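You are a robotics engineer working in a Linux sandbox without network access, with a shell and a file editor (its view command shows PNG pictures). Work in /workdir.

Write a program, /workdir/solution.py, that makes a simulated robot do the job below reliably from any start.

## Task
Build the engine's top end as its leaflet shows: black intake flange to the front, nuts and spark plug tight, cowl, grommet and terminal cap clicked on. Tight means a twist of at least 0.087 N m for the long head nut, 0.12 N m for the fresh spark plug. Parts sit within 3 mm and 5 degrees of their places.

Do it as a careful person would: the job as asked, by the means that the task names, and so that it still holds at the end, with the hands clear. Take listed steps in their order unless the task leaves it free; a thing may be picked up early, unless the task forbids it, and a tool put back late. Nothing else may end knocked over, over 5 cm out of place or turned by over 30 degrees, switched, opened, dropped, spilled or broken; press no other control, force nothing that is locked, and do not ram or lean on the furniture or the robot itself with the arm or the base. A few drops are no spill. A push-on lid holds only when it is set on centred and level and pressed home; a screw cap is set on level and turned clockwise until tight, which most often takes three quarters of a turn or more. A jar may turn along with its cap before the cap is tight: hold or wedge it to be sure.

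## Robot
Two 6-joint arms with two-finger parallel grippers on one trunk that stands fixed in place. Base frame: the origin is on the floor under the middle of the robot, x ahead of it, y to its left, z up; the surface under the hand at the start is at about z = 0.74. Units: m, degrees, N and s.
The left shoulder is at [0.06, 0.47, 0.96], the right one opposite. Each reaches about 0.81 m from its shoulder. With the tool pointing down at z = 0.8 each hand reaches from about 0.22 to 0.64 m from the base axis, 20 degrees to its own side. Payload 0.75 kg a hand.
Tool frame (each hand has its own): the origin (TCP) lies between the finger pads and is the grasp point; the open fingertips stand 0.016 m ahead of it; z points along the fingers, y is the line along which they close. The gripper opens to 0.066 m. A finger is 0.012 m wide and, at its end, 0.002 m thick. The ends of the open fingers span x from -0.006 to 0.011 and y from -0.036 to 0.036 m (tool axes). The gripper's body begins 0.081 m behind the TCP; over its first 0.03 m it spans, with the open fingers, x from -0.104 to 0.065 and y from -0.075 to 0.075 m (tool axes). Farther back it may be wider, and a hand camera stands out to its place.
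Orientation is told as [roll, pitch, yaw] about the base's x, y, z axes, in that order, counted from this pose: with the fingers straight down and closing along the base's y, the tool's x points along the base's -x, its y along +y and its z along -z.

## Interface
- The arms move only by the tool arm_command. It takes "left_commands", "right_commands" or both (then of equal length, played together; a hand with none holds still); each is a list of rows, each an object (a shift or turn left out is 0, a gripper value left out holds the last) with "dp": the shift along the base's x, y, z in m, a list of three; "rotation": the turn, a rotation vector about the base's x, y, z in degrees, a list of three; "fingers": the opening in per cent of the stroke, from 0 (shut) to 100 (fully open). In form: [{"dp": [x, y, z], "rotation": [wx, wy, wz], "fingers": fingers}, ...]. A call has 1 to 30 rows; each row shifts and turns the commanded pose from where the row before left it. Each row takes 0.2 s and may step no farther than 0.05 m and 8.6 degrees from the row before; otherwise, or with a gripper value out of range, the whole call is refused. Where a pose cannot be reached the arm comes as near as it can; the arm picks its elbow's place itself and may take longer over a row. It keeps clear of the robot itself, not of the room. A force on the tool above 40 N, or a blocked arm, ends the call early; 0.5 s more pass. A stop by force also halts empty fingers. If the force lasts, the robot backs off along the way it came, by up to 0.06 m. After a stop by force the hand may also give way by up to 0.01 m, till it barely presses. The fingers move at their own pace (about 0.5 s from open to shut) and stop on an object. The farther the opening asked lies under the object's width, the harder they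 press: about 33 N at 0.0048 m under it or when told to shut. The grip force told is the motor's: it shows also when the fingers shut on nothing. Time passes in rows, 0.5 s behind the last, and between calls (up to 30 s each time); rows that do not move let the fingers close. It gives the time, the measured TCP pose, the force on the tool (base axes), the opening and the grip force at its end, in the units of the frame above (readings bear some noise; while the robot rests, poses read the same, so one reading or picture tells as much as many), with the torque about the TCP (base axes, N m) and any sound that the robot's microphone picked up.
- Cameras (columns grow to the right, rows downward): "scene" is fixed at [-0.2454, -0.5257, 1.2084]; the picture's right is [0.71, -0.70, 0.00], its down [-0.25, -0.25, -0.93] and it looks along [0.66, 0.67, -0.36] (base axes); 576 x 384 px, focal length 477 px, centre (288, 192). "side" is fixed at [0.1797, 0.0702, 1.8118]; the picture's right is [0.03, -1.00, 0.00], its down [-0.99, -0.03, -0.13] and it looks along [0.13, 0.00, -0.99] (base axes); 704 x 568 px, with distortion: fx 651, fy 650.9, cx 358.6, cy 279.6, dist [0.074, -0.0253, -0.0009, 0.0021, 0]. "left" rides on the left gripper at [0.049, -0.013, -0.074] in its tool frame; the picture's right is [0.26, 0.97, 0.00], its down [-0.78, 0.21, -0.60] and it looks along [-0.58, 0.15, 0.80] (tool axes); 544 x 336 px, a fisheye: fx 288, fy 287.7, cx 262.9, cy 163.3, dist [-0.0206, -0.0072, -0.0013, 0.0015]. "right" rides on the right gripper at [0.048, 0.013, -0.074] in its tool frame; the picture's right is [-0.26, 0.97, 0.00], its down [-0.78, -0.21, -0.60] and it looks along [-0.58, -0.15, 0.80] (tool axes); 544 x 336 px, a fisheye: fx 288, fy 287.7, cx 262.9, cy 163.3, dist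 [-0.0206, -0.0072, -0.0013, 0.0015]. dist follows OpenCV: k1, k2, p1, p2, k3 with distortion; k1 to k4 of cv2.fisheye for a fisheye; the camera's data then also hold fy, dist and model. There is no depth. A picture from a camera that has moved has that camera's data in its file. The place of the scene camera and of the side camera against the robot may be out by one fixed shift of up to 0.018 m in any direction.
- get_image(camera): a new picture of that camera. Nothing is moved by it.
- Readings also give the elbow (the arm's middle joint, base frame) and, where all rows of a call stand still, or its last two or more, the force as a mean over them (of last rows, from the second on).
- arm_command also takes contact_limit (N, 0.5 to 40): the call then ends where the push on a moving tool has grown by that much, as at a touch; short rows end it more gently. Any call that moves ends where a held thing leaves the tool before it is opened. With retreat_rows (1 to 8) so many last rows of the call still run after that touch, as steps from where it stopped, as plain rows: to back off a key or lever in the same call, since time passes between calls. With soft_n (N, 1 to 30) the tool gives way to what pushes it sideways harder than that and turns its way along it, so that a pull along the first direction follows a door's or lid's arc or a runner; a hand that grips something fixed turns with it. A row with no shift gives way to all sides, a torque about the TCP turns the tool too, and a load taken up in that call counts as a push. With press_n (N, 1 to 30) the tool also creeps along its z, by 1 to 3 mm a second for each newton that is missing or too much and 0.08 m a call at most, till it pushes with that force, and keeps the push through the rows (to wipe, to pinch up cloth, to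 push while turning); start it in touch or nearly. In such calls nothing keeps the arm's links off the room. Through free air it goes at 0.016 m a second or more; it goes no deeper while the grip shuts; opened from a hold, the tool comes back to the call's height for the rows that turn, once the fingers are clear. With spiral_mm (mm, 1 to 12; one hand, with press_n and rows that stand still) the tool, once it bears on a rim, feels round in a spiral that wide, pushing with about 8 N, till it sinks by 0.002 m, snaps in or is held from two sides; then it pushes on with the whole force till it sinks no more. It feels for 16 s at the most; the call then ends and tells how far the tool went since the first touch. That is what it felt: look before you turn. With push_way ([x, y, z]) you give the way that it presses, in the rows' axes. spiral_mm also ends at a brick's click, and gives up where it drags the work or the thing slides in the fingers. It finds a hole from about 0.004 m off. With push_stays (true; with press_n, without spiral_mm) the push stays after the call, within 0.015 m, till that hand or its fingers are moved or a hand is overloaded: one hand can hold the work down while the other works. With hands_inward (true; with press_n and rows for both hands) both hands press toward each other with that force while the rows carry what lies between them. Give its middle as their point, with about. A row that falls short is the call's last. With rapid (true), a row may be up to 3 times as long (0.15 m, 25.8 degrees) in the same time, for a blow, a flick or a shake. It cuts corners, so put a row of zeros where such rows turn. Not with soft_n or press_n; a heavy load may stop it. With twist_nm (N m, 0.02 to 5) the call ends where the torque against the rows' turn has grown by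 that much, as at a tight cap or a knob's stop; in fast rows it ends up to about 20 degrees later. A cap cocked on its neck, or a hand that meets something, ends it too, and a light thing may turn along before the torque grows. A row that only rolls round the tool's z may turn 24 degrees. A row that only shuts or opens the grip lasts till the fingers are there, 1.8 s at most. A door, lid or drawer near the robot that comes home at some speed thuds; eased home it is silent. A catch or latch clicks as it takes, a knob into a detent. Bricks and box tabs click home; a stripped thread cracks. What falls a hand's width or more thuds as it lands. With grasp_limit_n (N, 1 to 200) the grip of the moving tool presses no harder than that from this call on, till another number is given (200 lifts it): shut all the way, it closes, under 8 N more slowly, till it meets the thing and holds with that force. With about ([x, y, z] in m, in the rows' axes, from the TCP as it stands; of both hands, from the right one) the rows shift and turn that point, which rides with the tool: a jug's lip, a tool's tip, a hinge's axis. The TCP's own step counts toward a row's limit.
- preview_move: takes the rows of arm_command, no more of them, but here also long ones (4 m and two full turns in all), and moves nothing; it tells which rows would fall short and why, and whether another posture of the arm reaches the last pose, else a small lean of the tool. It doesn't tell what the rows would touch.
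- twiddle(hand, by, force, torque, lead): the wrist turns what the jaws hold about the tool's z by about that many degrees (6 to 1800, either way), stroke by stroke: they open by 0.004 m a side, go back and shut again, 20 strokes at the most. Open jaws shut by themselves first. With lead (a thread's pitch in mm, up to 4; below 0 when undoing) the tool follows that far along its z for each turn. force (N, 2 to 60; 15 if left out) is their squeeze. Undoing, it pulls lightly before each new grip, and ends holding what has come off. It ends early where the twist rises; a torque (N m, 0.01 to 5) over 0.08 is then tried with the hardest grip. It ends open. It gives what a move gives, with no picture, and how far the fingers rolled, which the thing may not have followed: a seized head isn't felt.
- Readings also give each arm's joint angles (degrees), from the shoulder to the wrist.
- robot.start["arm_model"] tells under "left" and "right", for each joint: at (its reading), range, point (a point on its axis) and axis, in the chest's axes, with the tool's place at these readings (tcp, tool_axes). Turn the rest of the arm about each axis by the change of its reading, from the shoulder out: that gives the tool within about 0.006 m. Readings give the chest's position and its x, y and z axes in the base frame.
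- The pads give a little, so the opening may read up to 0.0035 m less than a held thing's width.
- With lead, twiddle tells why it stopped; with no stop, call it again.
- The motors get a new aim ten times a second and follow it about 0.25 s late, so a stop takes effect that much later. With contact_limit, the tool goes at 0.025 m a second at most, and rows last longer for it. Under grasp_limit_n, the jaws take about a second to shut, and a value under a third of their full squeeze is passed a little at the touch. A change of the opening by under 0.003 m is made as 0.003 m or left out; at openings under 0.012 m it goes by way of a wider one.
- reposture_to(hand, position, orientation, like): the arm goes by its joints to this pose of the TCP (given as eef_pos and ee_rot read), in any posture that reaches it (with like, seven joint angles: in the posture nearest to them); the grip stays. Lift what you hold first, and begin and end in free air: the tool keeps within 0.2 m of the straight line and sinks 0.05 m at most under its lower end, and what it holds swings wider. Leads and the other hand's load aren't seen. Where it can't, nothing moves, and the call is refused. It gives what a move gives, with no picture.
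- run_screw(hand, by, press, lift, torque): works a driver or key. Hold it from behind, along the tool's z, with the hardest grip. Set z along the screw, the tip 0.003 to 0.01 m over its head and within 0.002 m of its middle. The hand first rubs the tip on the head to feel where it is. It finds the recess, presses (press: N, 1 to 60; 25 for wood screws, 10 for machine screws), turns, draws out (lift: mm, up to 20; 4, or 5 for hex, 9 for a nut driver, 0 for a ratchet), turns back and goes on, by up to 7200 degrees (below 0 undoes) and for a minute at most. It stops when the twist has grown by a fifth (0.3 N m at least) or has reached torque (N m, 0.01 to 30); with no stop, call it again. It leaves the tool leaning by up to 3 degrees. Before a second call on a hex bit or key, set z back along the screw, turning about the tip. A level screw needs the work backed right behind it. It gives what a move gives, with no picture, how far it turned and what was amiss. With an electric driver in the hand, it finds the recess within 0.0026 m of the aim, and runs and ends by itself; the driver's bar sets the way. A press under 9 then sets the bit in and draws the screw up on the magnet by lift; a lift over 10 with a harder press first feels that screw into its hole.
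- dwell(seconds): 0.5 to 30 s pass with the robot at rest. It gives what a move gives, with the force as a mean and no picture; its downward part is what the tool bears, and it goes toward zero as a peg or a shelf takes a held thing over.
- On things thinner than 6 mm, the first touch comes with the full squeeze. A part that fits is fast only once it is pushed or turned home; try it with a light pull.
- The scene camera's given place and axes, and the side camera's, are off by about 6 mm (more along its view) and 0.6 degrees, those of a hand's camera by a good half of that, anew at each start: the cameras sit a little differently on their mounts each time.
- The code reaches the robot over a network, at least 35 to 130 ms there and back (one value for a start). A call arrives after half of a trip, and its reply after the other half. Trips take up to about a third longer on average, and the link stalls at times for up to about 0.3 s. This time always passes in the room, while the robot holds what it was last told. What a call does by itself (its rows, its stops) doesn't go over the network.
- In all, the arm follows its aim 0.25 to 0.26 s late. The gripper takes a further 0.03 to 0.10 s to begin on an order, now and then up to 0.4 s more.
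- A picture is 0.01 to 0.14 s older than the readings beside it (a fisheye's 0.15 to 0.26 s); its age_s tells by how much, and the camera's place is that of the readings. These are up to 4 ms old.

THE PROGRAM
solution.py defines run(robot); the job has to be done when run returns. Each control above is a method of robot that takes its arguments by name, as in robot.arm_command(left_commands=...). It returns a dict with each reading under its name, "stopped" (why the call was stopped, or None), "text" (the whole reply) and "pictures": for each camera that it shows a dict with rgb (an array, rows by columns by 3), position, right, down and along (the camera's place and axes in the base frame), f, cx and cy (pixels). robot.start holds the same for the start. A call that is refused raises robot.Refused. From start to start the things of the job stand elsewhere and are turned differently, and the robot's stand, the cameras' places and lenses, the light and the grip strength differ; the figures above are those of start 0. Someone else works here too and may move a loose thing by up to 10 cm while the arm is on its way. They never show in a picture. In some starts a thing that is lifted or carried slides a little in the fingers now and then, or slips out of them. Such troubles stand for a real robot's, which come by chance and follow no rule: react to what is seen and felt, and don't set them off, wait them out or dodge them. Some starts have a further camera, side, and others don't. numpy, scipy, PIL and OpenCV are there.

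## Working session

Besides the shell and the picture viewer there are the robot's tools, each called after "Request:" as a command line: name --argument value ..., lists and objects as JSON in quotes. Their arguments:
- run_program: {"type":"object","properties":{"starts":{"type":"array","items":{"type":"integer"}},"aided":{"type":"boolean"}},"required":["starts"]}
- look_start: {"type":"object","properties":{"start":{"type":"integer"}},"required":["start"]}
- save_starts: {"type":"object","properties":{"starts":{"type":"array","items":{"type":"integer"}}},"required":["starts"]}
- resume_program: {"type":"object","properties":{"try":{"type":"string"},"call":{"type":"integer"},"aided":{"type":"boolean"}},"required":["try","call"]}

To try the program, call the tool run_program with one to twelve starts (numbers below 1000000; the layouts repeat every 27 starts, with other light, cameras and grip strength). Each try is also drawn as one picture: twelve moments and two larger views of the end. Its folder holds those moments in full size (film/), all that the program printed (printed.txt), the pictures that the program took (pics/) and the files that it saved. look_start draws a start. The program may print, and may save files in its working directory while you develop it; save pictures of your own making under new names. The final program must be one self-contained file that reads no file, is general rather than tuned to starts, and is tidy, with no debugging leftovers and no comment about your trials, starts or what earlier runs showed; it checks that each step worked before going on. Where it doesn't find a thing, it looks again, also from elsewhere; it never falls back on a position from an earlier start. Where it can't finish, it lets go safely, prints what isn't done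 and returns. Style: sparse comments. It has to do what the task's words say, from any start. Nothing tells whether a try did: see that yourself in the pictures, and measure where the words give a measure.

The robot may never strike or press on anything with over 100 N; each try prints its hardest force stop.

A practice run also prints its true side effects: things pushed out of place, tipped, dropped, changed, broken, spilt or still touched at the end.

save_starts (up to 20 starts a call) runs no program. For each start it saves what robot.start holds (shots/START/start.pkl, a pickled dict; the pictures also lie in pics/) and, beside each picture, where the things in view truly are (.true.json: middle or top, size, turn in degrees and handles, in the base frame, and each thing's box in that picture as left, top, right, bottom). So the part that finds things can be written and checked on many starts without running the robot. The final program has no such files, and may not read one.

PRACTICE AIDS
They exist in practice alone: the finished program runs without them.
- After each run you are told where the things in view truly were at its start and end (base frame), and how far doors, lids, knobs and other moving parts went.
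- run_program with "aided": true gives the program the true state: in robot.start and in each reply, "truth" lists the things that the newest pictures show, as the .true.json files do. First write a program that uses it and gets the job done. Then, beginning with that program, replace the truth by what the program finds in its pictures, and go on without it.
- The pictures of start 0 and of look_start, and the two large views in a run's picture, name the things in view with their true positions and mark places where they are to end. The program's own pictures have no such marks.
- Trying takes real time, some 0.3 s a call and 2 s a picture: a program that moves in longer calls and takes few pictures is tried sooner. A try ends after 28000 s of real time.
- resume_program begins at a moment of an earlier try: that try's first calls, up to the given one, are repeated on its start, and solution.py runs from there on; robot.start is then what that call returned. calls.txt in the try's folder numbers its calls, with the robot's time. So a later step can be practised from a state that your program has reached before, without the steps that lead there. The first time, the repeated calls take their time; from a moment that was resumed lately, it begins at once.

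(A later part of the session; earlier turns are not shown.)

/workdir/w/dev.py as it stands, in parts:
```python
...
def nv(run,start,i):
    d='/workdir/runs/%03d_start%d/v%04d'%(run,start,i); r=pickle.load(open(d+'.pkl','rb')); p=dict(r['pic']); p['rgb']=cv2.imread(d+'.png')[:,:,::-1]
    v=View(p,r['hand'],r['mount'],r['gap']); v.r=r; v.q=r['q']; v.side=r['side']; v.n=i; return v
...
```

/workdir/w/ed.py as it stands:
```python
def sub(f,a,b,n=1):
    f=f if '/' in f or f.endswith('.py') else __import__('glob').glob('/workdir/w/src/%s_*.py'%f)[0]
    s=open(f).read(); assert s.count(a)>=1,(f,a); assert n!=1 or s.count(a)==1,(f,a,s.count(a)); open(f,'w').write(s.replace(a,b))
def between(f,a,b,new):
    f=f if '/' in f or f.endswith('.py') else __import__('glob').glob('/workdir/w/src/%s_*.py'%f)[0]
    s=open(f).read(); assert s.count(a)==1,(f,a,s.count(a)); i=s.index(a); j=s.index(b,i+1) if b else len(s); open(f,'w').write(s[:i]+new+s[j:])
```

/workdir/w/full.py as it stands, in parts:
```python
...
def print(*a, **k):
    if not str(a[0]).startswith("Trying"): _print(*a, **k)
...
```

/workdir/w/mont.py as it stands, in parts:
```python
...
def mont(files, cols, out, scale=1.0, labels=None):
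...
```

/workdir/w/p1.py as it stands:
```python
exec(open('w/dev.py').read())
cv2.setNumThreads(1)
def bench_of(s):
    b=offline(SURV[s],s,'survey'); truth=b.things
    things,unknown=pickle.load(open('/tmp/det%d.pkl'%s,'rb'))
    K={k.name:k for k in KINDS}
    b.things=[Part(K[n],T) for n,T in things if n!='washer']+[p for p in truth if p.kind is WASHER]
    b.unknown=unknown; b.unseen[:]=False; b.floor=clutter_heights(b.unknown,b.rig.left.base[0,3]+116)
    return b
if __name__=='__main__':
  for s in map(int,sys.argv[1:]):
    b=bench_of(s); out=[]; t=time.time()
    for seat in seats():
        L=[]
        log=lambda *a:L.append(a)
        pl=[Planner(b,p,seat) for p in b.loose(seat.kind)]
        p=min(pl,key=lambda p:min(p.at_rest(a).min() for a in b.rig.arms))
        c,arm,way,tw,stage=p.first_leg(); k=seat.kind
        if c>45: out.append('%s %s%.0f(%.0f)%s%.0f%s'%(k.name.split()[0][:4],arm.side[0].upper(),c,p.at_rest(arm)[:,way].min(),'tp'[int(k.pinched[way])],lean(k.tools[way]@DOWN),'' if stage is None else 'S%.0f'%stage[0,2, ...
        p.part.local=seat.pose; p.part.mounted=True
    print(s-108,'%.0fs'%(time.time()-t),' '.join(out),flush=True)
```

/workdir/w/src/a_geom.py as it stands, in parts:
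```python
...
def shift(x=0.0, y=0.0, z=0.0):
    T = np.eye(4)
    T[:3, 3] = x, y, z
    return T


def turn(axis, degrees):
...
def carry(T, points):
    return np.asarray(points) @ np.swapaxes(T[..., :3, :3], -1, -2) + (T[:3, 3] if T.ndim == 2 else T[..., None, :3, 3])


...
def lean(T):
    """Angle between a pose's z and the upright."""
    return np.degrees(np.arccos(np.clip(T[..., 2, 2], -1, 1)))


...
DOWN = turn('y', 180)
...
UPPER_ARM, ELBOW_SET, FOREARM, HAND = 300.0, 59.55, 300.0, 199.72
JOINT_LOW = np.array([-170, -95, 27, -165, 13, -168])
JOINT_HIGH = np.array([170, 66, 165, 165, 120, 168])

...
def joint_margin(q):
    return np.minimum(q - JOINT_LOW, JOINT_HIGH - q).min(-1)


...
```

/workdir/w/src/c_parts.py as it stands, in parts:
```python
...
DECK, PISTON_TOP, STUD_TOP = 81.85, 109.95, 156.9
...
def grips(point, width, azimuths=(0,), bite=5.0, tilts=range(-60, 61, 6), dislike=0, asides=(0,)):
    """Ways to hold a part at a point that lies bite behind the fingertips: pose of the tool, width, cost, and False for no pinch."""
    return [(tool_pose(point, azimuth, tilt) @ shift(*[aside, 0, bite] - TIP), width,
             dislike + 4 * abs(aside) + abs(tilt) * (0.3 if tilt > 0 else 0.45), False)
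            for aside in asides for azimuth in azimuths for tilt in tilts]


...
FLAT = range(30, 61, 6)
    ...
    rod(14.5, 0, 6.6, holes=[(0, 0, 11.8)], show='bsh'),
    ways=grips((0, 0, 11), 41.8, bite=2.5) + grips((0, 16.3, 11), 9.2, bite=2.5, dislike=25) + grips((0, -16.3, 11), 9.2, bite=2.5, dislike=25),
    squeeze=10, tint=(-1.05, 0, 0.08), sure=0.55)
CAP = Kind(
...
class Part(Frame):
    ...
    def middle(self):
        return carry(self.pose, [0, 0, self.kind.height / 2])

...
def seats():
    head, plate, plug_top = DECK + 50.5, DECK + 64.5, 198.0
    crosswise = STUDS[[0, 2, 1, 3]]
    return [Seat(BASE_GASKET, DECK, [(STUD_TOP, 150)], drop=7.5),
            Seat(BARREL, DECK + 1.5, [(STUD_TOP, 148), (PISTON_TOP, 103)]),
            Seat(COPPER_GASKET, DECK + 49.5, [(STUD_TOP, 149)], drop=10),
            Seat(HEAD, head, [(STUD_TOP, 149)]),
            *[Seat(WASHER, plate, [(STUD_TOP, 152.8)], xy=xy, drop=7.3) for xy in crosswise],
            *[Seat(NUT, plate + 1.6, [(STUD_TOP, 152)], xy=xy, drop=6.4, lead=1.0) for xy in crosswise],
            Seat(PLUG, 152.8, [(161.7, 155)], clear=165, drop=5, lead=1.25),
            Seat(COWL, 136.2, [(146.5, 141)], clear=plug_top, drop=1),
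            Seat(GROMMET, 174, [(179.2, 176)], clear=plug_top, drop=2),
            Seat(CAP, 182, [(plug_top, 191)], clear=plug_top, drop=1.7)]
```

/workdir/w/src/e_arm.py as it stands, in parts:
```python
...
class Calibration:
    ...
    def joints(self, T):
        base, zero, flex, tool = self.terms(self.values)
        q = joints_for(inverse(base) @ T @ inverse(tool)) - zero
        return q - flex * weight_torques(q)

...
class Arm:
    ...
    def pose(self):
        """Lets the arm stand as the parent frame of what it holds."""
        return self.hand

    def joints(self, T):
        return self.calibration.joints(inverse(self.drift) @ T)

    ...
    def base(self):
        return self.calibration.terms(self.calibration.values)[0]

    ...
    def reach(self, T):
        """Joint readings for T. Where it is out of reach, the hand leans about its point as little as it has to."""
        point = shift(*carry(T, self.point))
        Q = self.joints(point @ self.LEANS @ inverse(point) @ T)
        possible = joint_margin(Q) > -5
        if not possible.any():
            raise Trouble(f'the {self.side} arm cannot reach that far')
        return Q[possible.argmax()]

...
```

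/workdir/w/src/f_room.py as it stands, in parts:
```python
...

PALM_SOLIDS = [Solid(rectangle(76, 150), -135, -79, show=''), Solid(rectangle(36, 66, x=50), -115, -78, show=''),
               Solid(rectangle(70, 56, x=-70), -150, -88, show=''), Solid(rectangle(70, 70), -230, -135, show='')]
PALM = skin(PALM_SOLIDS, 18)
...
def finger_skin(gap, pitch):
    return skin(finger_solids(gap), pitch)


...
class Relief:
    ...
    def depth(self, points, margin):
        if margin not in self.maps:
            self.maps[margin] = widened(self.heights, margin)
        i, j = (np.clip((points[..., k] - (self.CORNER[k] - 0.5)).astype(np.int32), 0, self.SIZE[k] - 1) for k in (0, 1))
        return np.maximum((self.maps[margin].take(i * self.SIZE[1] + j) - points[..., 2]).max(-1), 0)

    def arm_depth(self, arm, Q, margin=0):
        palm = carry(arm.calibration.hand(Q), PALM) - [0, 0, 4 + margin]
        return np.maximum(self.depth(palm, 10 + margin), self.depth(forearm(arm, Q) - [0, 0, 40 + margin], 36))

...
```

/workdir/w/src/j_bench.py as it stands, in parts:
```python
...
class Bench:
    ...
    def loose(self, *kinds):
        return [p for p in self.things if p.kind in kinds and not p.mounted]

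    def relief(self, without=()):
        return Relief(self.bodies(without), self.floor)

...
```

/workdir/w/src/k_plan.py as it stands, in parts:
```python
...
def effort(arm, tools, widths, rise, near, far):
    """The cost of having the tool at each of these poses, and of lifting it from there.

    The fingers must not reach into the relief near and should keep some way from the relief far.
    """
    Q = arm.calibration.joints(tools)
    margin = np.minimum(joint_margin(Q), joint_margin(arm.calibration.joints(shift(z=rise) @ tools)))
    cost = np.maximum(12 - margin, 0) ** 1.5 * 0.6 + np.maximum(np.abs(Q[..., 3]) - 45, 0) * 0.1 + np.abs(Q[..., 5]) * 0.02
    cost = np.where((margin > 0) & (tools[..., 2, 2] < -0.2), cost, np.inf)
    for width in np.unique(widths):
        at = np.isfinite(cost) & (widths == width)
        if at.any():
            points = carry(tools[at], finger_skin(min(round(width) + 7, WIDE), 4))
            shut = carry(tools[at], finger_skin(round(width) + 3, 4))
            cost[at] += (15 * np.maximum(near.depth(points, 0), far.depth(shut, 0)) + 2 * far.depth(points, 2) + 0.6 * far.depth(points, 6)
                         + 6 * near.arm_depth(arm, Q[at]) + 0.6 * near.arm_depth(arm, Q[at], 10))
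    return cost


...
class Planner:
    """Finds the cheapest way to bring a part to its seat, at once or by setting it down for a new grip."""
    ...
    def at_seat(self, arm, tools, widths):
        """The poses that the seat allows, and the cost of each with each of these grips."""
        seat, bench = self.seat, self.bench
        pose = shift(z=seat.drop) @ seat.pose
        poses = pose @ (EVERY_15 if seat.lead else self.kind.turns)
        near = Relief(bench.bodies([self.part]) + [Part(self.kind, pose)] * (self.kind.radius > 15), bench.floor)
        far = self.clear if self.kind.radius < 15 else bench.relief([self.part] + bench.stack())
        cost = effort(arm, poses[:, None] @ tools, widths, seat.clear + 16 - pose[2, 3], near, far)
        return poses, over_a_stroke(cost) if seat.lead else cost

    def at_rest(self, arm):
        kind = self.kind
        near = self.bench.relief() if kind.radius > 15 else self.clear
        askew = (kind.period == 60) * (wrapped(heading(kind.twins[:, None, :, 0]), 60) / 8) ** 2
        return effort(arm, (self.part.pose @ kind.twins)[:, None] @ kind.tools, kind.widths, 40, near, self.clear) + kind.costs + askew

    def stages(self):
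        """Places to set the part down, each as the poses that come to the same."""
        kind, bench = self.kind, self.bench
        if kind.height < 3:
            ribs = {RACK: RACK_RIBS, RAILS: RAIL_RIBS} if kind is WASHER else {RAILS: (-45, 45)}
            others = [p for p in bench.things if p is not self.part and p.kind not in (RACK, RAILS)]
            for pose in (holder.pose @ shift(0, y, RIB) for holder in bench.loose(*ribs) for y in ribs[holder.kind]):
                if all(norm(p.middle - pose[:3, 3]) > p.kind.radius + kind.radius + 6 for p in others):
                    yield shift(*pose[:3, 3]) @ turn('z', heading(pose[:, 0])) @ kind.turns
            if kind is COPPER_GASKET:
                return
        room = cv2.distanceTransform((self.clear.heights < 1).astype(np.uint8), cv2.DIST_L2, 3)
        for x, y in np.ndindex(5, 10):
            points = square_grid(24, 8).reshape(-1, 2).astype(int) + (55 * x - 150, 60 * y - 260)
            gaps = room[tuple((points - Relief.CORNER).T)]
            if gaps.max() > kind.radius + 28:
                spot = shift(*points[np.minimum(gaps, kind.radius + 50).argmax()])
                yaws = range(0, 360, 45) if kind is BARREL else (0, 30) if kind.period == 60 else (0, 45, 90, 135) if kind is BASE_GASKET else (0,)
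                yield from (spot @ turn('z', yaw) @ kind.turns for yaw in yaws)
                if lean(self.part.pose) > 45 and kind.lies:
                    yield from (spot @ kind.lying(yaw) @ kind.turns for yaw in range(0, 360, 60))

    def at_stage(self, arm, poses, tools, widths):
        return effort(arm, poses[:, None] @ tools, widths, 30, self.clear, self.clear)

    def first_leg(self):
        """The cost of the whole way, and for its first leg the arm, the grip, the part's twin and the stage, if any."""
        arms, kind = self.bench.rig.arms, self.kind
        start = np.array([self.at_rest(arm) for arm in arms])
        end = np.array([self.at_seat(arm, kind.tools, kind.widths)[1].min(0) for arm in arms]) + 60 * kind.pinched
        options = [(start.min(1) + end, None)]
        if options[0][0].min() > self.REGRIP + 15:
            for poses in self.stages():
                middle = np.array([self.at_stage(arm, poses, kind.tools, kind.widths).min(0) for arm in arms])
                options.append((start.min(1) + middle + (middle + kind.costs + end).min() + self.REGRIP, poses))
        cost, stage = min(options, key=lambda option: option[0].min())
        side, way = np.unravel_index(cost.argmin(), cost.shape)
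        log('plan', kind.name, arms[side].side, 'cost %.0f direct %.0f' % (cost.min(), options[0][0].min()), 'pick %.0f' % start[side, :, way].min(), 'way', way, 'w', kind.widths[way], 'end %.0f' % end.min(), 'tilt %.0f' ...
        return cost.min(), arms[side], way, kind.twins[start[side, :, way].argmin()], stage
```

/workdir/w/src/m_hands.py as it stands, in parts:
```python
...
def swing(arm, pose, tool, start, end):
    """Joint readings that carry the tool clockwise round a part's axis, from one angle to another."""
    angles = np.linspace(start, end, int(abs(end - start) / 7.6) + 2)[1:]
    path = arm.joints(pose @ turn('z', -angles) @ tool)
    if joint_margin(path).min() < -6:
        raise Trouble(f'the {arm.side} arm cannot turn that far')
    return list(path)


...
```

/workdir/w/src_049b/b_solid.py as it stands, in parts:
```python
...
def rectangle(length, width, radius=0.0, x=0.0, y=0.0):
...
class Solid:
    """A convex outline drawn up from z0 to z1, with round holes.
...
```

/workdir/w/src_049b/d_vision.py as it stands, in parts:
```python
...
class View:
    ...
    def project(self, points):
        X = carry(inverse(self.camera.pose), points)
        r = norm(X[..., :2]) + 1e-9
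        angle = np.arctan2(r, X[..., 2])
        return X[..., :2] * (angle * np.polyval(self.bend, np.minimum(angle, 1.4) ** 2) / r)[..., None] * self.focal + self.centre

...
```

```bash
cd /workdir; cat > /tmp/e6.py <<'E'
import sys; sys.path.insert(0,'/workdir/w')
from ed import *
sub('k','gaps.max() > kind.radius + 28','gaps.max() > max(kind.radius + 14, 38)')
sub('k','''                middle = np.array([self.at_stage(arm, poses, kind.tools, kind.widths).min(0) for arm in arms])
                options.append((start.min(1) + middle + (middle + kind.costs + end).min() + self.REGRIP, poses))
''','''                down = up = np.array([self.at_stage(arm, poses, kind.tools, kind.widths).min(0) for arm in arms])
                if kind.height < 3:
                    down = np.minimum(up, [self.at_stage(arm, shift(z=10) @ poses, kind.tools, kind.widths).min(0) + 25 for arm in arms])
                options.append((start.min(1) + down + (up + kind.costs + end).min() + self.REGRIP, poses))
''')
E
python /tmp/e6.py; cat > w/p3.py <<'E'
exec(open('w/p1.py').read().split("if __name__")[0])
def why(arm,T,w,near,far,rise=40):
    q=arm.calibration.joints(T); P=carry(T,finger_skin(min(round(w)+7,66),4))
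    return '%s t%.0f m%.0f/%.0f(j%d) f%.1f/%.0f/%.0f a%.0f/%.0f'%(arm.side[0],lean(T@DOWN),joint_margin(q),joint_margin(arm.calibration.joints(shift(z=rise)@T)),np.minimum(q-JOINT_LOW,JOINT_HIGH-q).argmin(),near.depth(P,0),far.depth(P,2),far.depth(P,6),near.arm_depth(arm,q),near.arm_depth(arm,q,10))
for a in sys.argv[1:]:
    s,k=map(int,a.split(':')); b=bench_of(108+s); log=lambda *a:None
    for i,seat in enumerate(seats()):
        pl=[Planner(b,p,seat) for p in b.loose(seat.kind)]
        p=min(pl,key=lambda p:min(p.at_rest(a).min() for a in b.rig.arms)) if seat.kind is seats()[k].kind else pl[0]
        if i==k: break
        p.part.local=seat.pose; p.part.mounted=True
    K=seat.kind
    for leg in range(4):
        p=Planner(b,p.part,seat); c,arm,way,tw,stage=p.first_leg(); w=K.widths[way]; g=K.tools[[way]],K.widths[[way]]
        t='%s %s %.0f way %.0f%s w%.0f | %s'%(a,K.name[:6],c,lean(K.tools[way]@DOWN),'p'*int(K.pinched[way]),w,why(arm,p.part.pose@tw@K.tools[way],w,p.clear,p.clear))
        if stage is None:
            poses,cost=p.at_seat(arm,*g); print(t,'| seat %.0f'%cost.min(),why(arm,poses[cost.argmin()]@K.tools[way],w,p.clear,p.clear,seat.clear+16-seat.z-seat.drop)); break
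        p.part.local=stage[p.at_stage(arm,stage,*g).argmin()]; print(t,'| stage',p.part.middle.round(),round(lean(p.part.pose)),why(arm,p.part.pose@K.tools[way],w,p.clear,p.clear))
E
export OMP_NUM_THREADS=1; (python w/p3.py 2:0 2:1 2:10 2:11 2:15 3:15 4:14 7:0 8:12 9:0 9:7 9:15 0:7 > /tmp/pa.txt 2>&1 &  python w/p3.py 10:11 11:14 15:14 17:11 17:12 17:13 20:11 25:12 6:7 24:7 21:7 > /tmp/pb.txt 2>&1; wait); cat /tmp/pa.txt /tmp/pb.txt
```

```text
2:0 base g 93 way 0 w56 | l t13 m26/31(j1) f0.0/0/0 a0/0 | stage [-135.  270.   16.] 0 l t0 m30/35(j4) f0.0/0/0 a0/0
2:0 base g 56 way 48 w60 | l t48 m6/10(j1) f0.0/0/0 a0/7 | seat 21 l t48 m2/5(j1) f0.0/0/1 a0/0
2:1 barrel 103 way 30 w16 | l t30 m5/8(j1) f0.0/0/0 a0/0 | stage [ -9. 124.  24.] 0 l t30 m18/23(j1) f0.0/0/0 a0/0
2:1 barrel 30 way 54 w58 | l t54 m19/24(j1) f0.0/0/0 a0/0 | seat 8 l t54 m8/11(j1) f0.0/0/0 a0/0
2:10 nut 188 way 60 w10 | r t34 m15/17(j4) f2.5/6/12 a0/26 | stage [-103. -184.    8.] 0 r t60 m17/23(j1) f0.0/0/0 a3/17
2:10 nut 15 way 36 w10 | r t36 m26/32(j1) f0.0/0/0 a0/0 | seat 1 r t36 m17/18(j1) f0.0/0/0 a0/0
2:11 nut 126 way 66 w10 | r t28 m15/20(j1) f0.5/1/4 a0/1 | seat 74 r t66 m3/1(j4) f2.3/3/3 a0/0
2:15 termin 92 way 78 w17 | r t32 m4/9(j1) f2.7/3/3 a0/0 | seat 7 r t78 m15/18(j1) f0.0/0/0 a0/0
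3:15 termin 147 way 120 w17 | r t33 m5/9(j1) f1.0/1/1 a0/38 | stage [ -64. -224.    9.] 90 r t30 m12/15(j4) f0.0/0/0 a0/0
3:15 termin 19 way 54 w17 | r t36 m12/17(j1) f0.0/0/0 a0/0 | seat 3 r t54 m16/18(j4) f0.0/0/0 a0/0
4:14 gromme 115 way 48 w42 | r t48 m1/5(j1) f0.0/0/0 a9/32 | seat 2 r t48 m22/26(j4) f0.0/0/0 a0/0
7:0 base g 201 way 6 w56 | l t6 m29/34(j4) f0.0/0/0 a0/0 | stage [-174.   76.    1.] 0 l t6 m12/16(j1) f7.2/7/7 a0/0
7:0 base g 138 way 26p w60 | r t26 m14/19(j4) f0.0/0/0 a0/0 | seat 1 r t26 m15/16(j1) f0.0/0/0 a0/0
8:12 spark  189 way 72 w11 | r t34 m11/14(j4) f5.5/7/7 a0/0 | seat 37 r t72 m9/7(j4) f0.0/0/0 a0/0
9:0 base g 162 way 42 w56 | l t42 m20/24(j5) f0.0/0/0 a0/6 | seat 139 l t42 m4/5(j1) f7.0/7/7 a0/0
9:7 washer 99 way 24 w14 | r t21 m28/35(j4) f4.2/4/4 a0/6 | seat 1 r t24 m19/19(j1) f0.0/0/0 a0/0
9:15 termin 122 way 126 w17 | r t37 m6/10(j1) f1.0/1/1 a0/0 | stage [ -95. -164.    9.] 90 r t36 m28/33(j1) f0.0/0/0 a0/0
9:15 termin 18 way 48 w17 | r t42 m21/27(j1) f0.0/0/0 a0/2 | seat 1 r t48 m13/17(j4) f0.0/0/0 a0/0
0:7 washer 89 way 36 w14 | r t20 m36/41(j1) f3.7/4/4 a0/0 | seat 1 r t36 m17/17(j1) f0.0/0/0 a0/0
10:11 nut 154 way 60 w10 | r t32 m5/9(j1) f0.4/0/0 a0/8 | stage [-103. -284.    8.] 0 r t60 m13/19(j5) f0.0/0/1 a5/28
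10:11 nut 15 way 36 w10 | r t36 m20/23(j1) f0.0/0/0 a0/0 | seat 1 r t36 m18/19(j1) f0.0/0/0 a0/0
11:14 gromme 274 way 24 w9 | l t24 m1/5(j1) f0.0/0/0 a20/102 | stage [ -95. -116.    8.] 0 l t24 m22/26(j4) f0.0/0/0 a0/0
11:14 gromme 0 way 0 w42 | l t0 m16/19(j1) f0.0/0/0 a0/0 | seat 0 l t0 m34/31(j1) f0.0/0/0 a0/0
15:14 gromme 193 way 48 w9 | r t46 m0/5(j1) f0.0/0/0 a2/20 | stage [-174.  -72.    8.] 0 r t48 m13/18(j1) f0.0/0/0 a0/5
15:14 gromme 2 way 0 w42 | l t0 m21/25(j1) f0.0/0/0 a0/0 | seat 1 l t0 m20/11(j2) f0.0/0/0 a0/0
17:11 nut 147 way 54 w10 | r t39 m10/15(j1) f0.7/1/1 a2/12 | stage [-174.    4.    8.] 0 r t54 m14/14(j4) f0.0/0/0 a0/1
17:11 nut 40 way 54 w10 | l t54 m19/25(j1) f0.0/0/0 a0/1 | seat 16 l t54 m15/16(j1) f0.0/0/0 a0/0
17:12 spark  151 way 54 w19 | r t45 m2/2(j4) f4.0/4/4 a2/15 | seat 21 r t54 m6/2(j1) f0.0/0/0 a0/0
17:13 cowl 58 way 12 w38 | r t12 m14/18(j1) f0.0/0/0 a0/0 | stage [ -95. -104.   22.] 0 r t12 m14/18(j1) f0.0/0/0 a0/0
17:13 cowl 19 way 42 w38 | l t42 m8/12(j4) f0.0/0/0 a0/0 | seat 1 l t42 m20/13(j1) f0.0/0/0 a0/0
20:11 nut 176 way 60 w10 | r t33 m8/13(j1) f1.0/1/1 a0/71 | stage [ -95. -176.    8.] 0 r t60 m12/18(j1) f0.0/0/0 a3/14
20:11 nut 17 way 42 w10 | r t42 m19/24(j1) f0.0/0/0 a0/0 | seat 1 r t42 m12/11(j1) f0.0/0/0 a0/0
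25:12 spark  118 way 66 w11 | r t28 m15/19(j1) f0.0/0/8 a0/2 | stage [  39. -184.   23.] 0 r t66 m17/24(j1) f0.0/0/0 a0/4
25:12 spark  15 way 36 w19 | r t36 m17/20(j4) f0.0/0/0 a0/0 | seat 1 r t36 m20/21(j1) f0.0/0/0 a0/0
6:7 washer 65 way 6 w14 | r t6 m26/32(j4) f2.8/3/11 a0/0 | seat 8 r t6 m15/11(j2) f0.0/0/8 a0/0
24:7 washer 104 way 48 w14 | r t22 m14/18(j4) f3.7/4/4 a0/0 | seat 14 r t48 m12/13(j1) f0.0/3/11 a0/0
21:7 washer 83 way 42 w14 | r t21 m17/22(j4) f3.3/3/3 a0/0 | seat 2 r t42 m16/17(j1) f0.0/0/0 a0/0
```

```bash
cd /workdir; cat > w/x2.py <<'E'
exec(open('w/dev.py').read())
ims=[]
for s,n in (167,106),(167,119),(164,124),(179,139),(170,133),(162,58):
    v=nv(49,s,n); a=cv2.resize(((v.rgb[:,:,::-1]/255.)**.5*255).astype(np.uint8),None,fx=1.4,fy=1.4,interpolation=cv2.INTER_CUBIC)
    for so,col in zip(PALM_SOLIDS,[(0,255,0),(255,0,0),(0,0,255),(0,255,255)]):
        C=carry(v.r['other'],so.corners)
        for i,j in [(k,(k+1)%4) for k in range(4)]+[(4+k,4+(k+1)%4) for k in range(4)]+[(k,k+4) for k in range(4)]:
            cv2.polylines(a,[(v.project(np.linspace(C[i],C[j],12))*1.4).astype(np.int32)],False,col,1,cv2.LINE_AA)
    ims.append(a[::-1,::-1].copy())
mont(ims,2,'w/m.png',1)
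E
OMP_NUM_THREADS=1 python w/x2.py; ls runs/049_start167/film | head -20
```

```text
00_0s.png
01_73s.png
02_149s.png
03_395s.png
04_668s.png
05_919s.png
06_1263s.png
07_1724s.png
08_2237s.png
09_2756s.png
10_3217s.png
11_3678s.png
```

View /workdir/w/m.png

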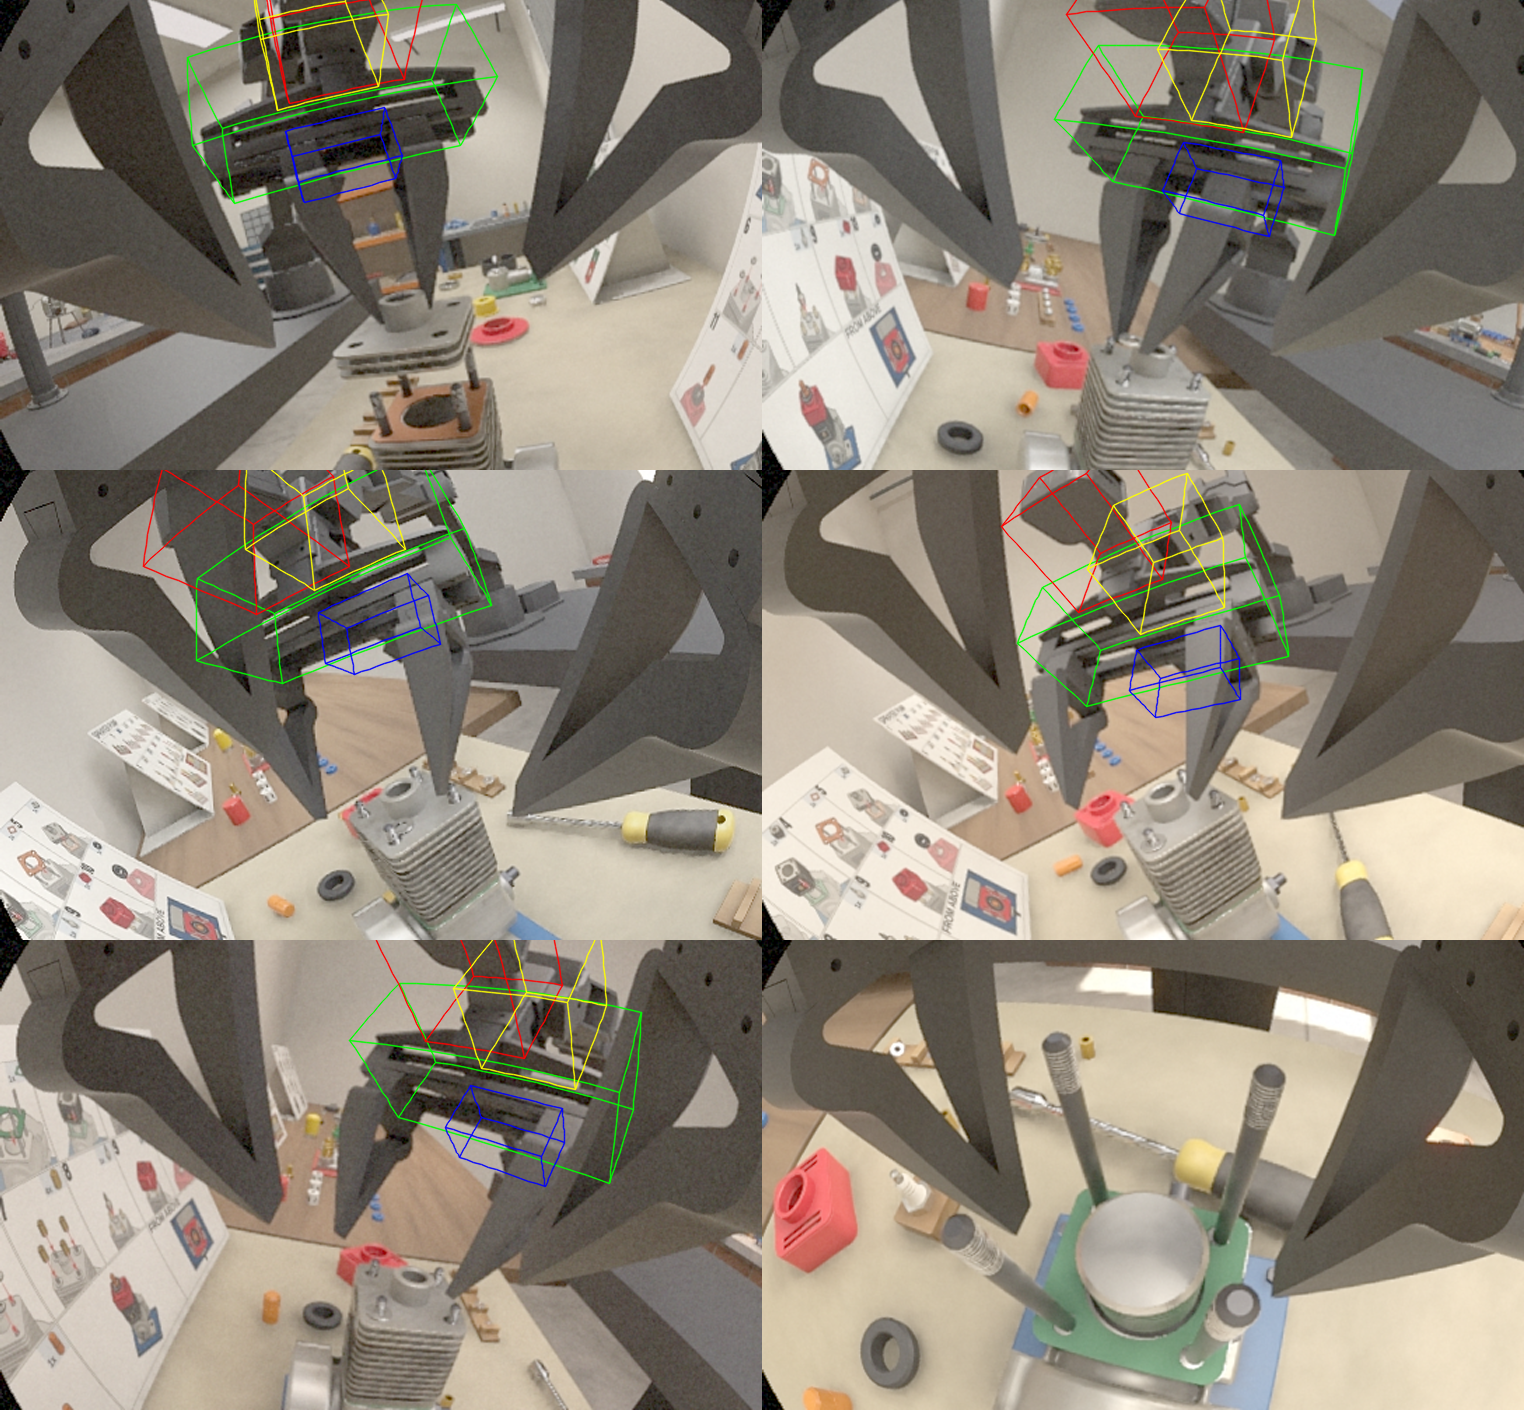

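```bash
cd /workdir; cat > /tmp/e7.py <<'E'
import sys; sys.path.insert(0,'/workdir/w')
from ed import *
sub('f','rectangle(76, 150), -135, -79','rectangle(76, 150), -110, -79')
sub('f','rectangle(70, 70), -230, -135','rectangle(70, 70), -230, -110')
between('k','            cost[at] += (15','    return cost','''            struck = np.maximum(near.depth(points, 0), far.depth(shut, 0)) + near.depth(carry(tools[at], PALM), 4)
            cost[at] += (struck * (15 + 3 * struck) + 2 * far.depth(points, 2) + 0.6 * far.depth(points, 6)
                         + 12 * np.sqrt(near.arm_depth(arm, Q[at])) + 2 * np.sqrt(near.arm_depth(arm, Q[at], 10)))
''')
sub('k','        cost = effort(arm, poses[:, None] @ tools, widths, seat.clear','        cost = 1.5 * effort(arm, poses[:, None] @ tools, widths, seat.clear')
sub('c','[(STUD_TOP, 150)], drop=7.5','[(STUD_TOP, 150)], drop=15')
E
python /tmp/e7.py;export OMP_NUM_THREADS=1; (python w/p3.py 2:0 2:10 2:11 2:15 4:14 7:0 8:12 9:0 9:7 > /tmp/pa.txt 2>&1 &  python w/p3.py 11:14 15:14 17:11 17:12 17:0 6:7 24:7 14:4 17:4 24:4 > /tmp/pb.txt 2>&1; wait); cat /tmp/pa.txt /tmp/pb.txt
```

```text
2:0 base g 43 way 48 w56 | l t40 m29/35(j1) f0.0/0/0 a0/0 | seat 25 l t48 m4/8(j1) f0.0/0/0 a0/0
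2:10 nut 204 way 60 w10 | r t34 m15/17(j4) f2.5/6/12 a0/26 | stage [-103. -184.    8.] 0 r t60 m17/23(j1) f0.0/0/0 a3/17
2:10 nut 15 way 36 w10 | r t36 m26/32(j1) f0.0/0/0 a0/0 | seat 1 r t36 m17/18(j1) f0.0/0/0 a0/0
2:11 nut 188 way 66 w10 | r t28 m15/20(j1) f0.5/1/4 a0/1 | seat 133 r t66 m3/1(j4) f2.3/3/3 a0/0
2:15 termin 117 way 78 w17 | r t32 m4/9(j1) f2.7/3/3 a0/0 | seat 10 r t78 m15/18(j1) f0.0/0/0 a0/0
4:14 gromme 90 way 48 w42 | r t48 m1/5(j1) f0.0/0/0 a9/32 | seat 2 r t48 m22/26(j4) f0.0/0/0 a0/0
7:0 base g 201 way 6 w56 | l t6 m29/34(j4) f0.0/0/0 a0/0 | stage [-174.   76.    1.] 0 l t6 m12/16(j1) f7.2/7/7 a0/0
7:0 base g 138 way 26p w60 | r t26 m14/19(j4) f0.0/0/0 a0/0 | seat 2 r t26 m15/16(j1) f0.0/0/0 a0/0
8:12 spark  230 way 72 w11 | r t48 m23/24(j1) f2.7/3/4 a9/20 | seat 48 r t72 m10/7(j4) f0.0/0/0 a0/0
9:0 base g 45 way 42 w56 | l t42 m20/24(j5) f0.0/0/0 a0/6 | seat 20 l t42 m5/5(j1) f0.0/0/0 a0/0
9:7 washer 147 way 26p w14 | r t22 m27/30(j4) f1.0/1/1 a0/4 | stage [-156. -203.   16.] 0 r t26 m30/35(j1) f0.0/0/0 a0/0
9:7 washer 10 way 12 w14 | r t12 m13/20(j4) f0.0/0/3 a0/0 | seat 3 r t12 m15/11(j2) f0.0/0/0 a0/0
11:14 gromme 418 way 24 w9 | l t24 m1/5(j1) f0.0/0/0 a20/102 | stage [ -95. -116.    8.] 0 l t24 m22/26(j4) f0.0/0/0 a0/0
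11:14 gromme 0 way 0 w42 | l t0 m16/19(j1) f0.0/0/0 a0/0 | seat 0 l t0 m34/31(j1) f0.0/0/0 a0/0
15:14 gromme 250 way 48 w9 | r t46 m0/5(j1) f0.0/0/0 a2/20 | stage [-174.  -72.    8.] 0 r t48 m13/18(j1) f0.0/0/0 a0/5
15:14 gromme 2 way 0 w42 | l t0 m21/25(j1) f0.0/0/0 a0/0 | seat 1 l t0 m20/11(j2) f0.0/0/0 a0/0
17:11 nut 164 way 54 w10 | r t39 m10/15(j1) f0.7/1/1 a2/12 | stage [-174.    4.    8.] 0 r t54 m14/14(j4) f0.0/0/0 a0/1
17:11 nut 49 way 54 w10 | l t54 m19/25(j1) f0.0/0/0 a0/1 | seat 23 l t54 m15/16(j1) f0.0/0/0 a0/0
17:12 spark  214 way 54 w19 | r t45 m2/2(j4) f4.0/4/4 a2/15 | seat 31 r t54 m6/2(j1) f0.0/0/0 a0/0
17:0 base g 49 way 42 w60 | l t43 m12/10(j5) f0.0/0/0 a0/0 | seat 19 l t42 m5/5(j1) f0.0/0/0 a0/0
6:7 washer 66 way 0p w14 | r t0 m20/26(j4) f0.0/1/8 a0/0 | stage [-155. -159.   16.] 0 r t0 m24/30(j4) f0.0/0/0 a0/0
6:7 washer 7 way 12 w14 | r t12 m15/22(j4) f0.0/0/0 a0/0 | seat 2 r t12 m17/14(j2) f0.0/0/0 a0/0
24:7 washer 141 way 26p w14 | r t32 m20/25(j1) f1.4/2/3 a0/9 | stage [-155. -159.   16.] 0 r t26 m13/18(j4) f0.0/0/0 a0/0
24:7 washer 4 way 6 w14 | l t6 m12/16(j1) f0.0/0/3 a0/0 | seat 0 l t6 m20/18(j1) f0.0/0/0 a0/0
14:4 washer 45 way 54 w14 | r t54 m17/24(j5) f0.0/0/5 a0/0 | seat 19 r t54 m5/6(j1) f0.0/0/3 a0/0
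17:4 washer 43 way 54 w14 | r t54 m11/19(j5) f0.0/0/5 a0/0 | seat 14 r t54 m7/7(j1) f0.0/0/3 a0/0
24:4 washer 56 way 48 w14 | l t48 m0/5(j1) f0.0/0/3 a0/1 | seat 3 l t48 m20/21(j1) f0.0/0/0 a0/0
```

```bash
cd /workdir; cat > /tmp/g.py <<'E'
src=open('w/p3.py').read(); exec(src[:src.index('for a in sys')])
for s,side in (11,0),(15,0),(15,1):
    b=bench_of(108+s); log=lambda *a:None
    for i,seat in enumerate(seats()):
        p=b.loose(seat.kind)[0]
        if i==14: break
        p.local=seat.pose; p.mounted=True
    P=Planner(b,p,seat); arm=b.rig.arms[side]; print(s,p.middle.round(),arm.base[:3,3].round(),[int(P.clear.heights[400+x,480+int(p.middle[1])+40]) for x in range(130,200,5)])
    for az in ((-75,-90,-105) if side==0 else (60,75,90)):
        for tilt in (30,42) if s==11 else (42,48,54):
            print(az,tilt,' | '.join(why(arm,shift(*p.pose[:3,3])@turn('z',az)@grips((0,y,11),w,bite=2.5,tilts=[tilt])[0][0],w,b.relief(),P.clear)[6:] for y,w in ((0,41.8),(-16.3,9.2))))
E
OMP_NUM_THREADS=1 python /tmp/g.py
```

```text
11 [103. -56.   6.] [-379.  335.  220.] [0, 0, 0, 0, 0, 0, 0, 4, 20, 27, 41, 50, 64, 73]
-75 30 m12/16(j1) f56.0/59/116 a129/139 | m14/18(j1) f56.0/59/116 a129/139
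-75 42 m13/18(j1) f64.0/126/129 a146/156 | m15/20(j1) f64.0/125/129 a146/156
-90 30 m7/11(j1) f56.0/61/67 a102/120 | m10/14(j1) f56.0/61/67 a113/131
-90 42 m8/12(j1) f61.9/66/70 a117/127 | m11/15(j1) f61.9/66/70 a117/137
-105 30 m-1/3(j1) f37.9/44/54 a77/110 | m4/9(j1) f37.9/43/54 a100/110
-105 42 m-1/4(j1) f34.9/41/56 a76/117 | m4/8(j1) f33.8/41/54 a107/117
15 [119. -43.   6.] [-380.  391.  222.] [0, 0, 0, 0, 0, 0, 0, 0, 0, 14, 26, 35, 48, 57]
-75 42 m6/11(j1) f51.8/54/58 a118/138 | m8/13(j1) f51.8/54/58 a128/156
-75 48 m7/11(j1) f58.4/60/62 a127/147 | m9/14(j1) f58.4/58/62 a137/158
-75 54 m6/11(j1) f63.1/65/68 a137/157 | m8/13(j1) f63.1/65/66 a147/164
-90 42 m-1/3(j1) f0.0/0/48 a37/127 | m3/7(j1) f3.3/0/48 a107/127
-90 48 m-1/4(j1) f0.0/0/54 a46/126 | m3/8(j1) f4.4/0/54 a116/137
-90 54 m-1/4(j1) f0.0/0/61 a44/135 | m2/7(j1) f5.5/0/61 a125/147
-105 42 m-17/-16(j1) f0.0/1/10 a49/86 | m-9/-4(j1) f3.3/0/0 a77/97
-105 48 m-19/-16(j1) f5.4/10/19 a68/101 | m-9/-4(j1) f4.4/0/0 a70/103
-105 54 m-21/-17(j1) f12.8/17/27 a78/111 | m-10/-5(j1) f5.5/0/0 a55/98
15 [119. -43.   6.] [-375. -552.  222.] [0, 0, 0, 0, 0, 0, 0, 0, 0, 14, 26, 35, 48, 57]
60 42 m-0/4(j1) f32.8/42/53 a77/97 | m-2/3(j1) f3.3/0/0 a0/16
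60 48 m2/7(j1) f30.3/36/58 a70/92 | m1/5(j1) f4.4/0/0 a5/23
60 54 m1/2(j4) f27.3/39/54 a18/85 | m1/4(j1) f5.5/0/0 a18/35
75 42 m-6/-1(j1) f0.0/0/23 a0/19 | m-12/-6(j1) f3.3/0/0 a9/37
75 48 m-3/2(j1) f0.0/0/0 a5/28 | m-7/-2(j1) f4.4/0/0 a18/42
75 54 m-2/3(j1) f0.0/0/0 a18/38 | m-5/0(j1) f5.5/0/0 a28/52
90 42 m-17/-16(j1) f0.0/0/0 a7/36 | m-17/-16(j1) f3.3/0/0 a11/44
90 48 m-19/-16(j1) f0.0/0/7 a26/59 | m-19/-16(j1) f4.4/0/4 a34/67
90 54 m-18/-9(j1) f1.4/6/15 a46/79 | m-20/-17(j1) f5.5/2/12 a58/91
```

```bash
cd /workdir; python - <<'E'
import sys,cv2; sys.path.insert(0,'w')
from mont import mont
ims=[]
for s in 11,15:
    ims+= [cv2.resize(cv2.imread('shots/%d/pics/000_side.png'%s)[0:300,120:520],None,fx=1.7,fy=1.7), cv2.resize(cv2.imread('shots/%d/pics/000_scene.png'%s),None,fx=1.3,fy=1.3)]
mont(ims,2,'w/m.png',1)
E
```

```text
(no output)
```

View /workdir/w/m.png

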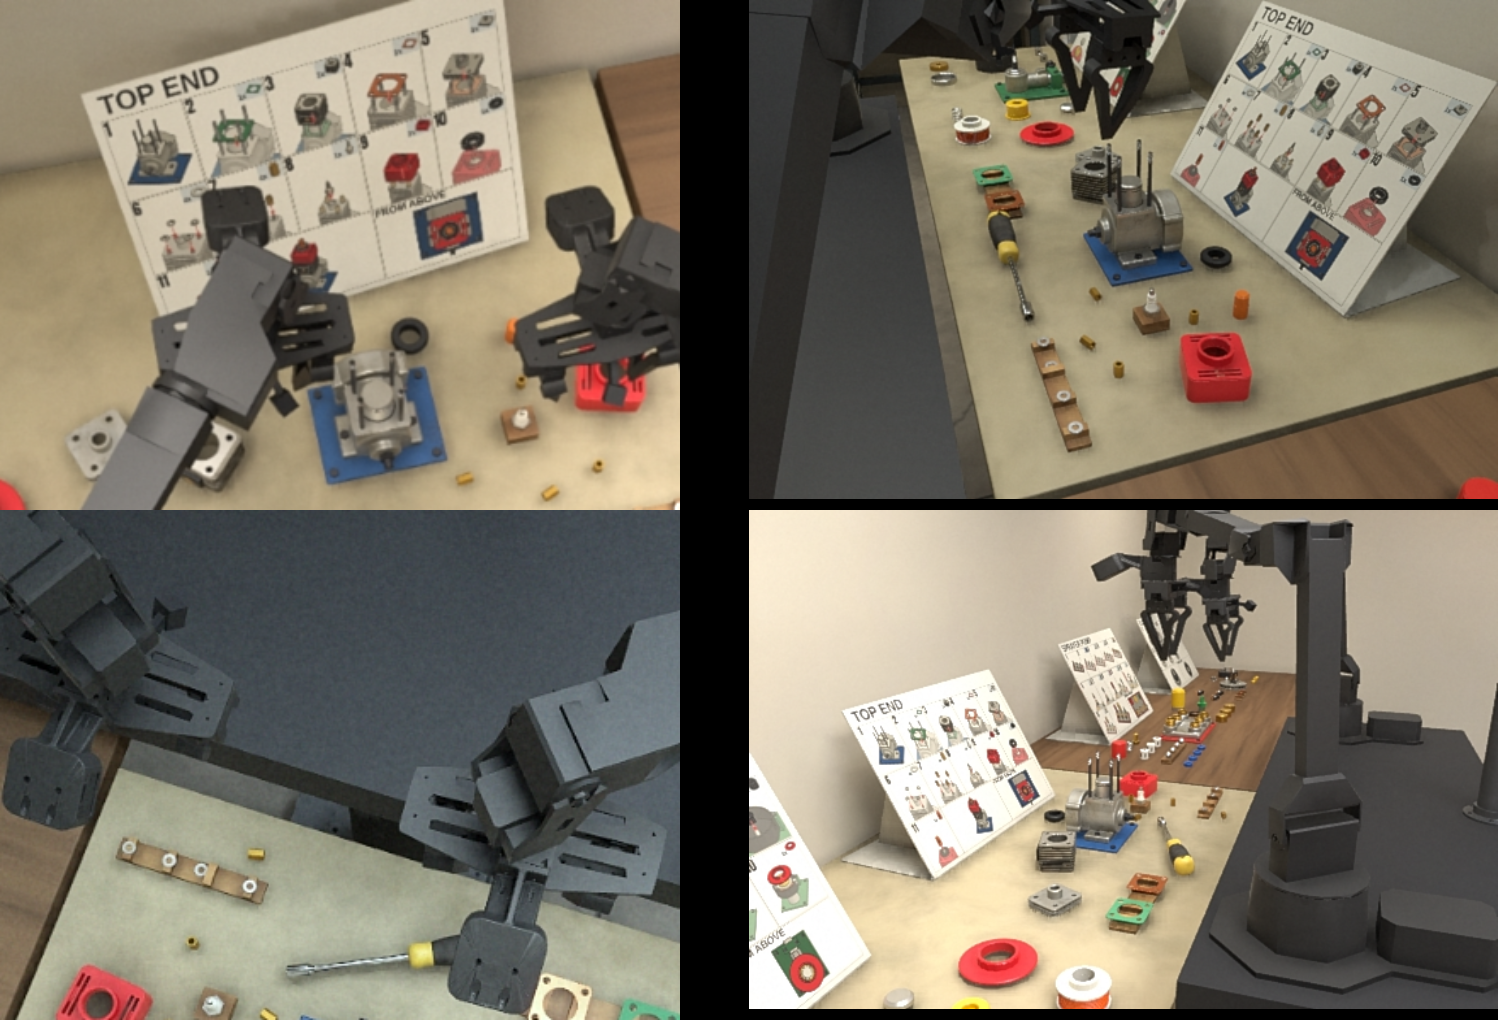

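```bash
cd /workdir; cat > /tmp/e8.py <<'E'
import sys; sys.path.insert(0,'/workdir/w')
from ed import *
between('f','PALM_SOLIDS = ','PALM = ','''PALM_SOLIDS = [*[Solid(s * np.array([(38, 0), (24, 75), (-24, 75), (-38, 0)]), -108, -80, show='') for s in (1, -1)],
               Solid(rectangle(34, 50, x=49), -108, -80, show=''), Solid(rectangle(70, 56, x=-70), -150, -88, show=''),
               Solid(rectangle(70, 70), -230, -108, show='')]
''')
sub('a','[-170, -95, 27, -165, 13, -168]','[-170, -95, 25, -165, 12, -168]')
sub('a','[170, 66, 165, 165, 120, 168]','[170, 68, 165, 165, 121, 168]')
sub('e','joint_margin(Q) > -5','joint_margin(Q) > -3')
sub('m','joint_margin(path).min() < -6','joint_margin(path).min() < -4')
between('c','    ways=grips((0, 0, 11), 41.8',' tint=(-1.05','''    ways=grips((0, 0, 11), 41.8, bite=2.5) + grips((-11, 0, 11), 41.8, bite=2.5, tilts=FLAT, dislike=20)
    + grips((0, 16.3, 11), 9.2, bite=2.5, dislike=25) + grips((0, -16.3, 11), 9.2, bite=2.5, dislike=25),
    squeeze=10,''')
E
python /tmp/e8.py;export OMP_NUM_THREADS=1; (python w/p3.py 4:14 8:12 2:11 26:14 > /tmp/pa.txt 2>&1 &  python w/p3.py 11:14 15:14 17:12 7:0 > /tmp/pb.txt 2>&1; wait); cat /tmp/pa.txt /tmp/pb.txt; ls w/*.py | tr '\n' ' '; grep -l "det%d" w/*.py
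```

```text
4:14 gromme 53 way 42 w42 | r t42 m2/7(j1) f0.0/0/0 a0/26 | seat 3 r t42 m18/14(j1) f0.0/0/0 a0/0
8:12 spark  195 way 72 w11 | r t48 m25/25(j4) f2.7/3/4 a0/22 | seat 48 r t72 m11/8(j4) f0.0/0/0 a0/0
2:11 nut 121 way 66 w10 | r t23 m12/11(j5) f0.3/0/5 a0/77 | seat 51 r t66 m4/1(j4) f0.0/0/0 a0/0
26:14 gromme 11 way 30 w42 | r t29 m12/16(j1) f0.0/0/0 a0/0 | seat 2 r t30 m19/11(j2) f0.0/0/0 a0/0
11:14 gromme 65 way 48 w42 | r t48 m2/7(j1) f0.0/0/1 a0/19 | seat 0 r t48 m19/25(j4) f0.0/0/0 a0/0
15:14 gromme 165 way 48 w42 | r t47 m1/6(j1) f0.0/0/0 a7/18 | seat 1 r t48 m12/18(j4) f0.0/0/0 a0/0
17:12 spark  187 way 54 w19 | r t45 m3/3(j4) f4.0/4/4 a0/15 | seat 23 r t54 m8/4(j1) f0.0/0/0 a0/0
7:0 base g 200 way 0 w56 | l t0 m32/37(j1) f0.0/0/0 a0/0 | stage [-174.   76.    1.] 0 l t0 m10/14(j1) f6.8/7/7 a0/0
7:0 base g 138 way 26p w60 | r t26 m15/20(j4) f0.0/0/0 a0/0 | seat 2 r t26 m17/18(j1) f0.0/0/0 a0/0
w/base0.py w/base1.py w/base2.py w/dev.py w/devhook.py w/ed.py w/f1.py w/f2.py w/fit0.py w/full.py w/g1.py w/g2.py w/g3.py w/g4.py w/g5.py w/g6.py w/h1.py w/h2.py w/h3.py w/h4.py w/h5.py w/h6.py w/h7.py w/h8.py w/i1.py w/i2.py w/i3.py w/i4.py w/i5.py w/i6.py w/i7.py w/k1.py w/k2.py w/kin.py w/mont.py w/p1.py w/p2.py w/p3.py w/q1.py w/q2.py w/q3.py w/q4.py w/q5.py w/q6.py w/q7.py w/q8.py w/q9.py w/r1.py w/r10.py w/r2.py w/r3.py w/r4.py w/r5.py w/r6.py w/r7.py w/r8.py w/r9.py w/sh.py w/slips.py w/sm.py w/t1.py w/t2.py w/t3.py w/t4.py w/t5.py w/t6.py w/t7.py w/t8.py w/t9.py w/tc.py w/tr.py w/trace.py w/u1.py w/u2.py w/u3.py w/u4.py w/u5.py w/u6.py w/u7.py w/w1.py w/w2.py w/w3.py w/w4.py w/w5.py w/w6.py w/w7.py w/w8.py w/x1.py w/x10.py w/x11.py w/x12.py w/x2.py w/x3.py w/x4.py w/x5.py w/x6.py w/x7.py w/x8.py w/x9.py w/xm.py w/y1.py w/y2.py w/y3.py w/y4.py w/y5.py w/y6.py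 w/y7.py w/y8.py w/y9.py w/z1.py w/p1.py
w/u4.py
```

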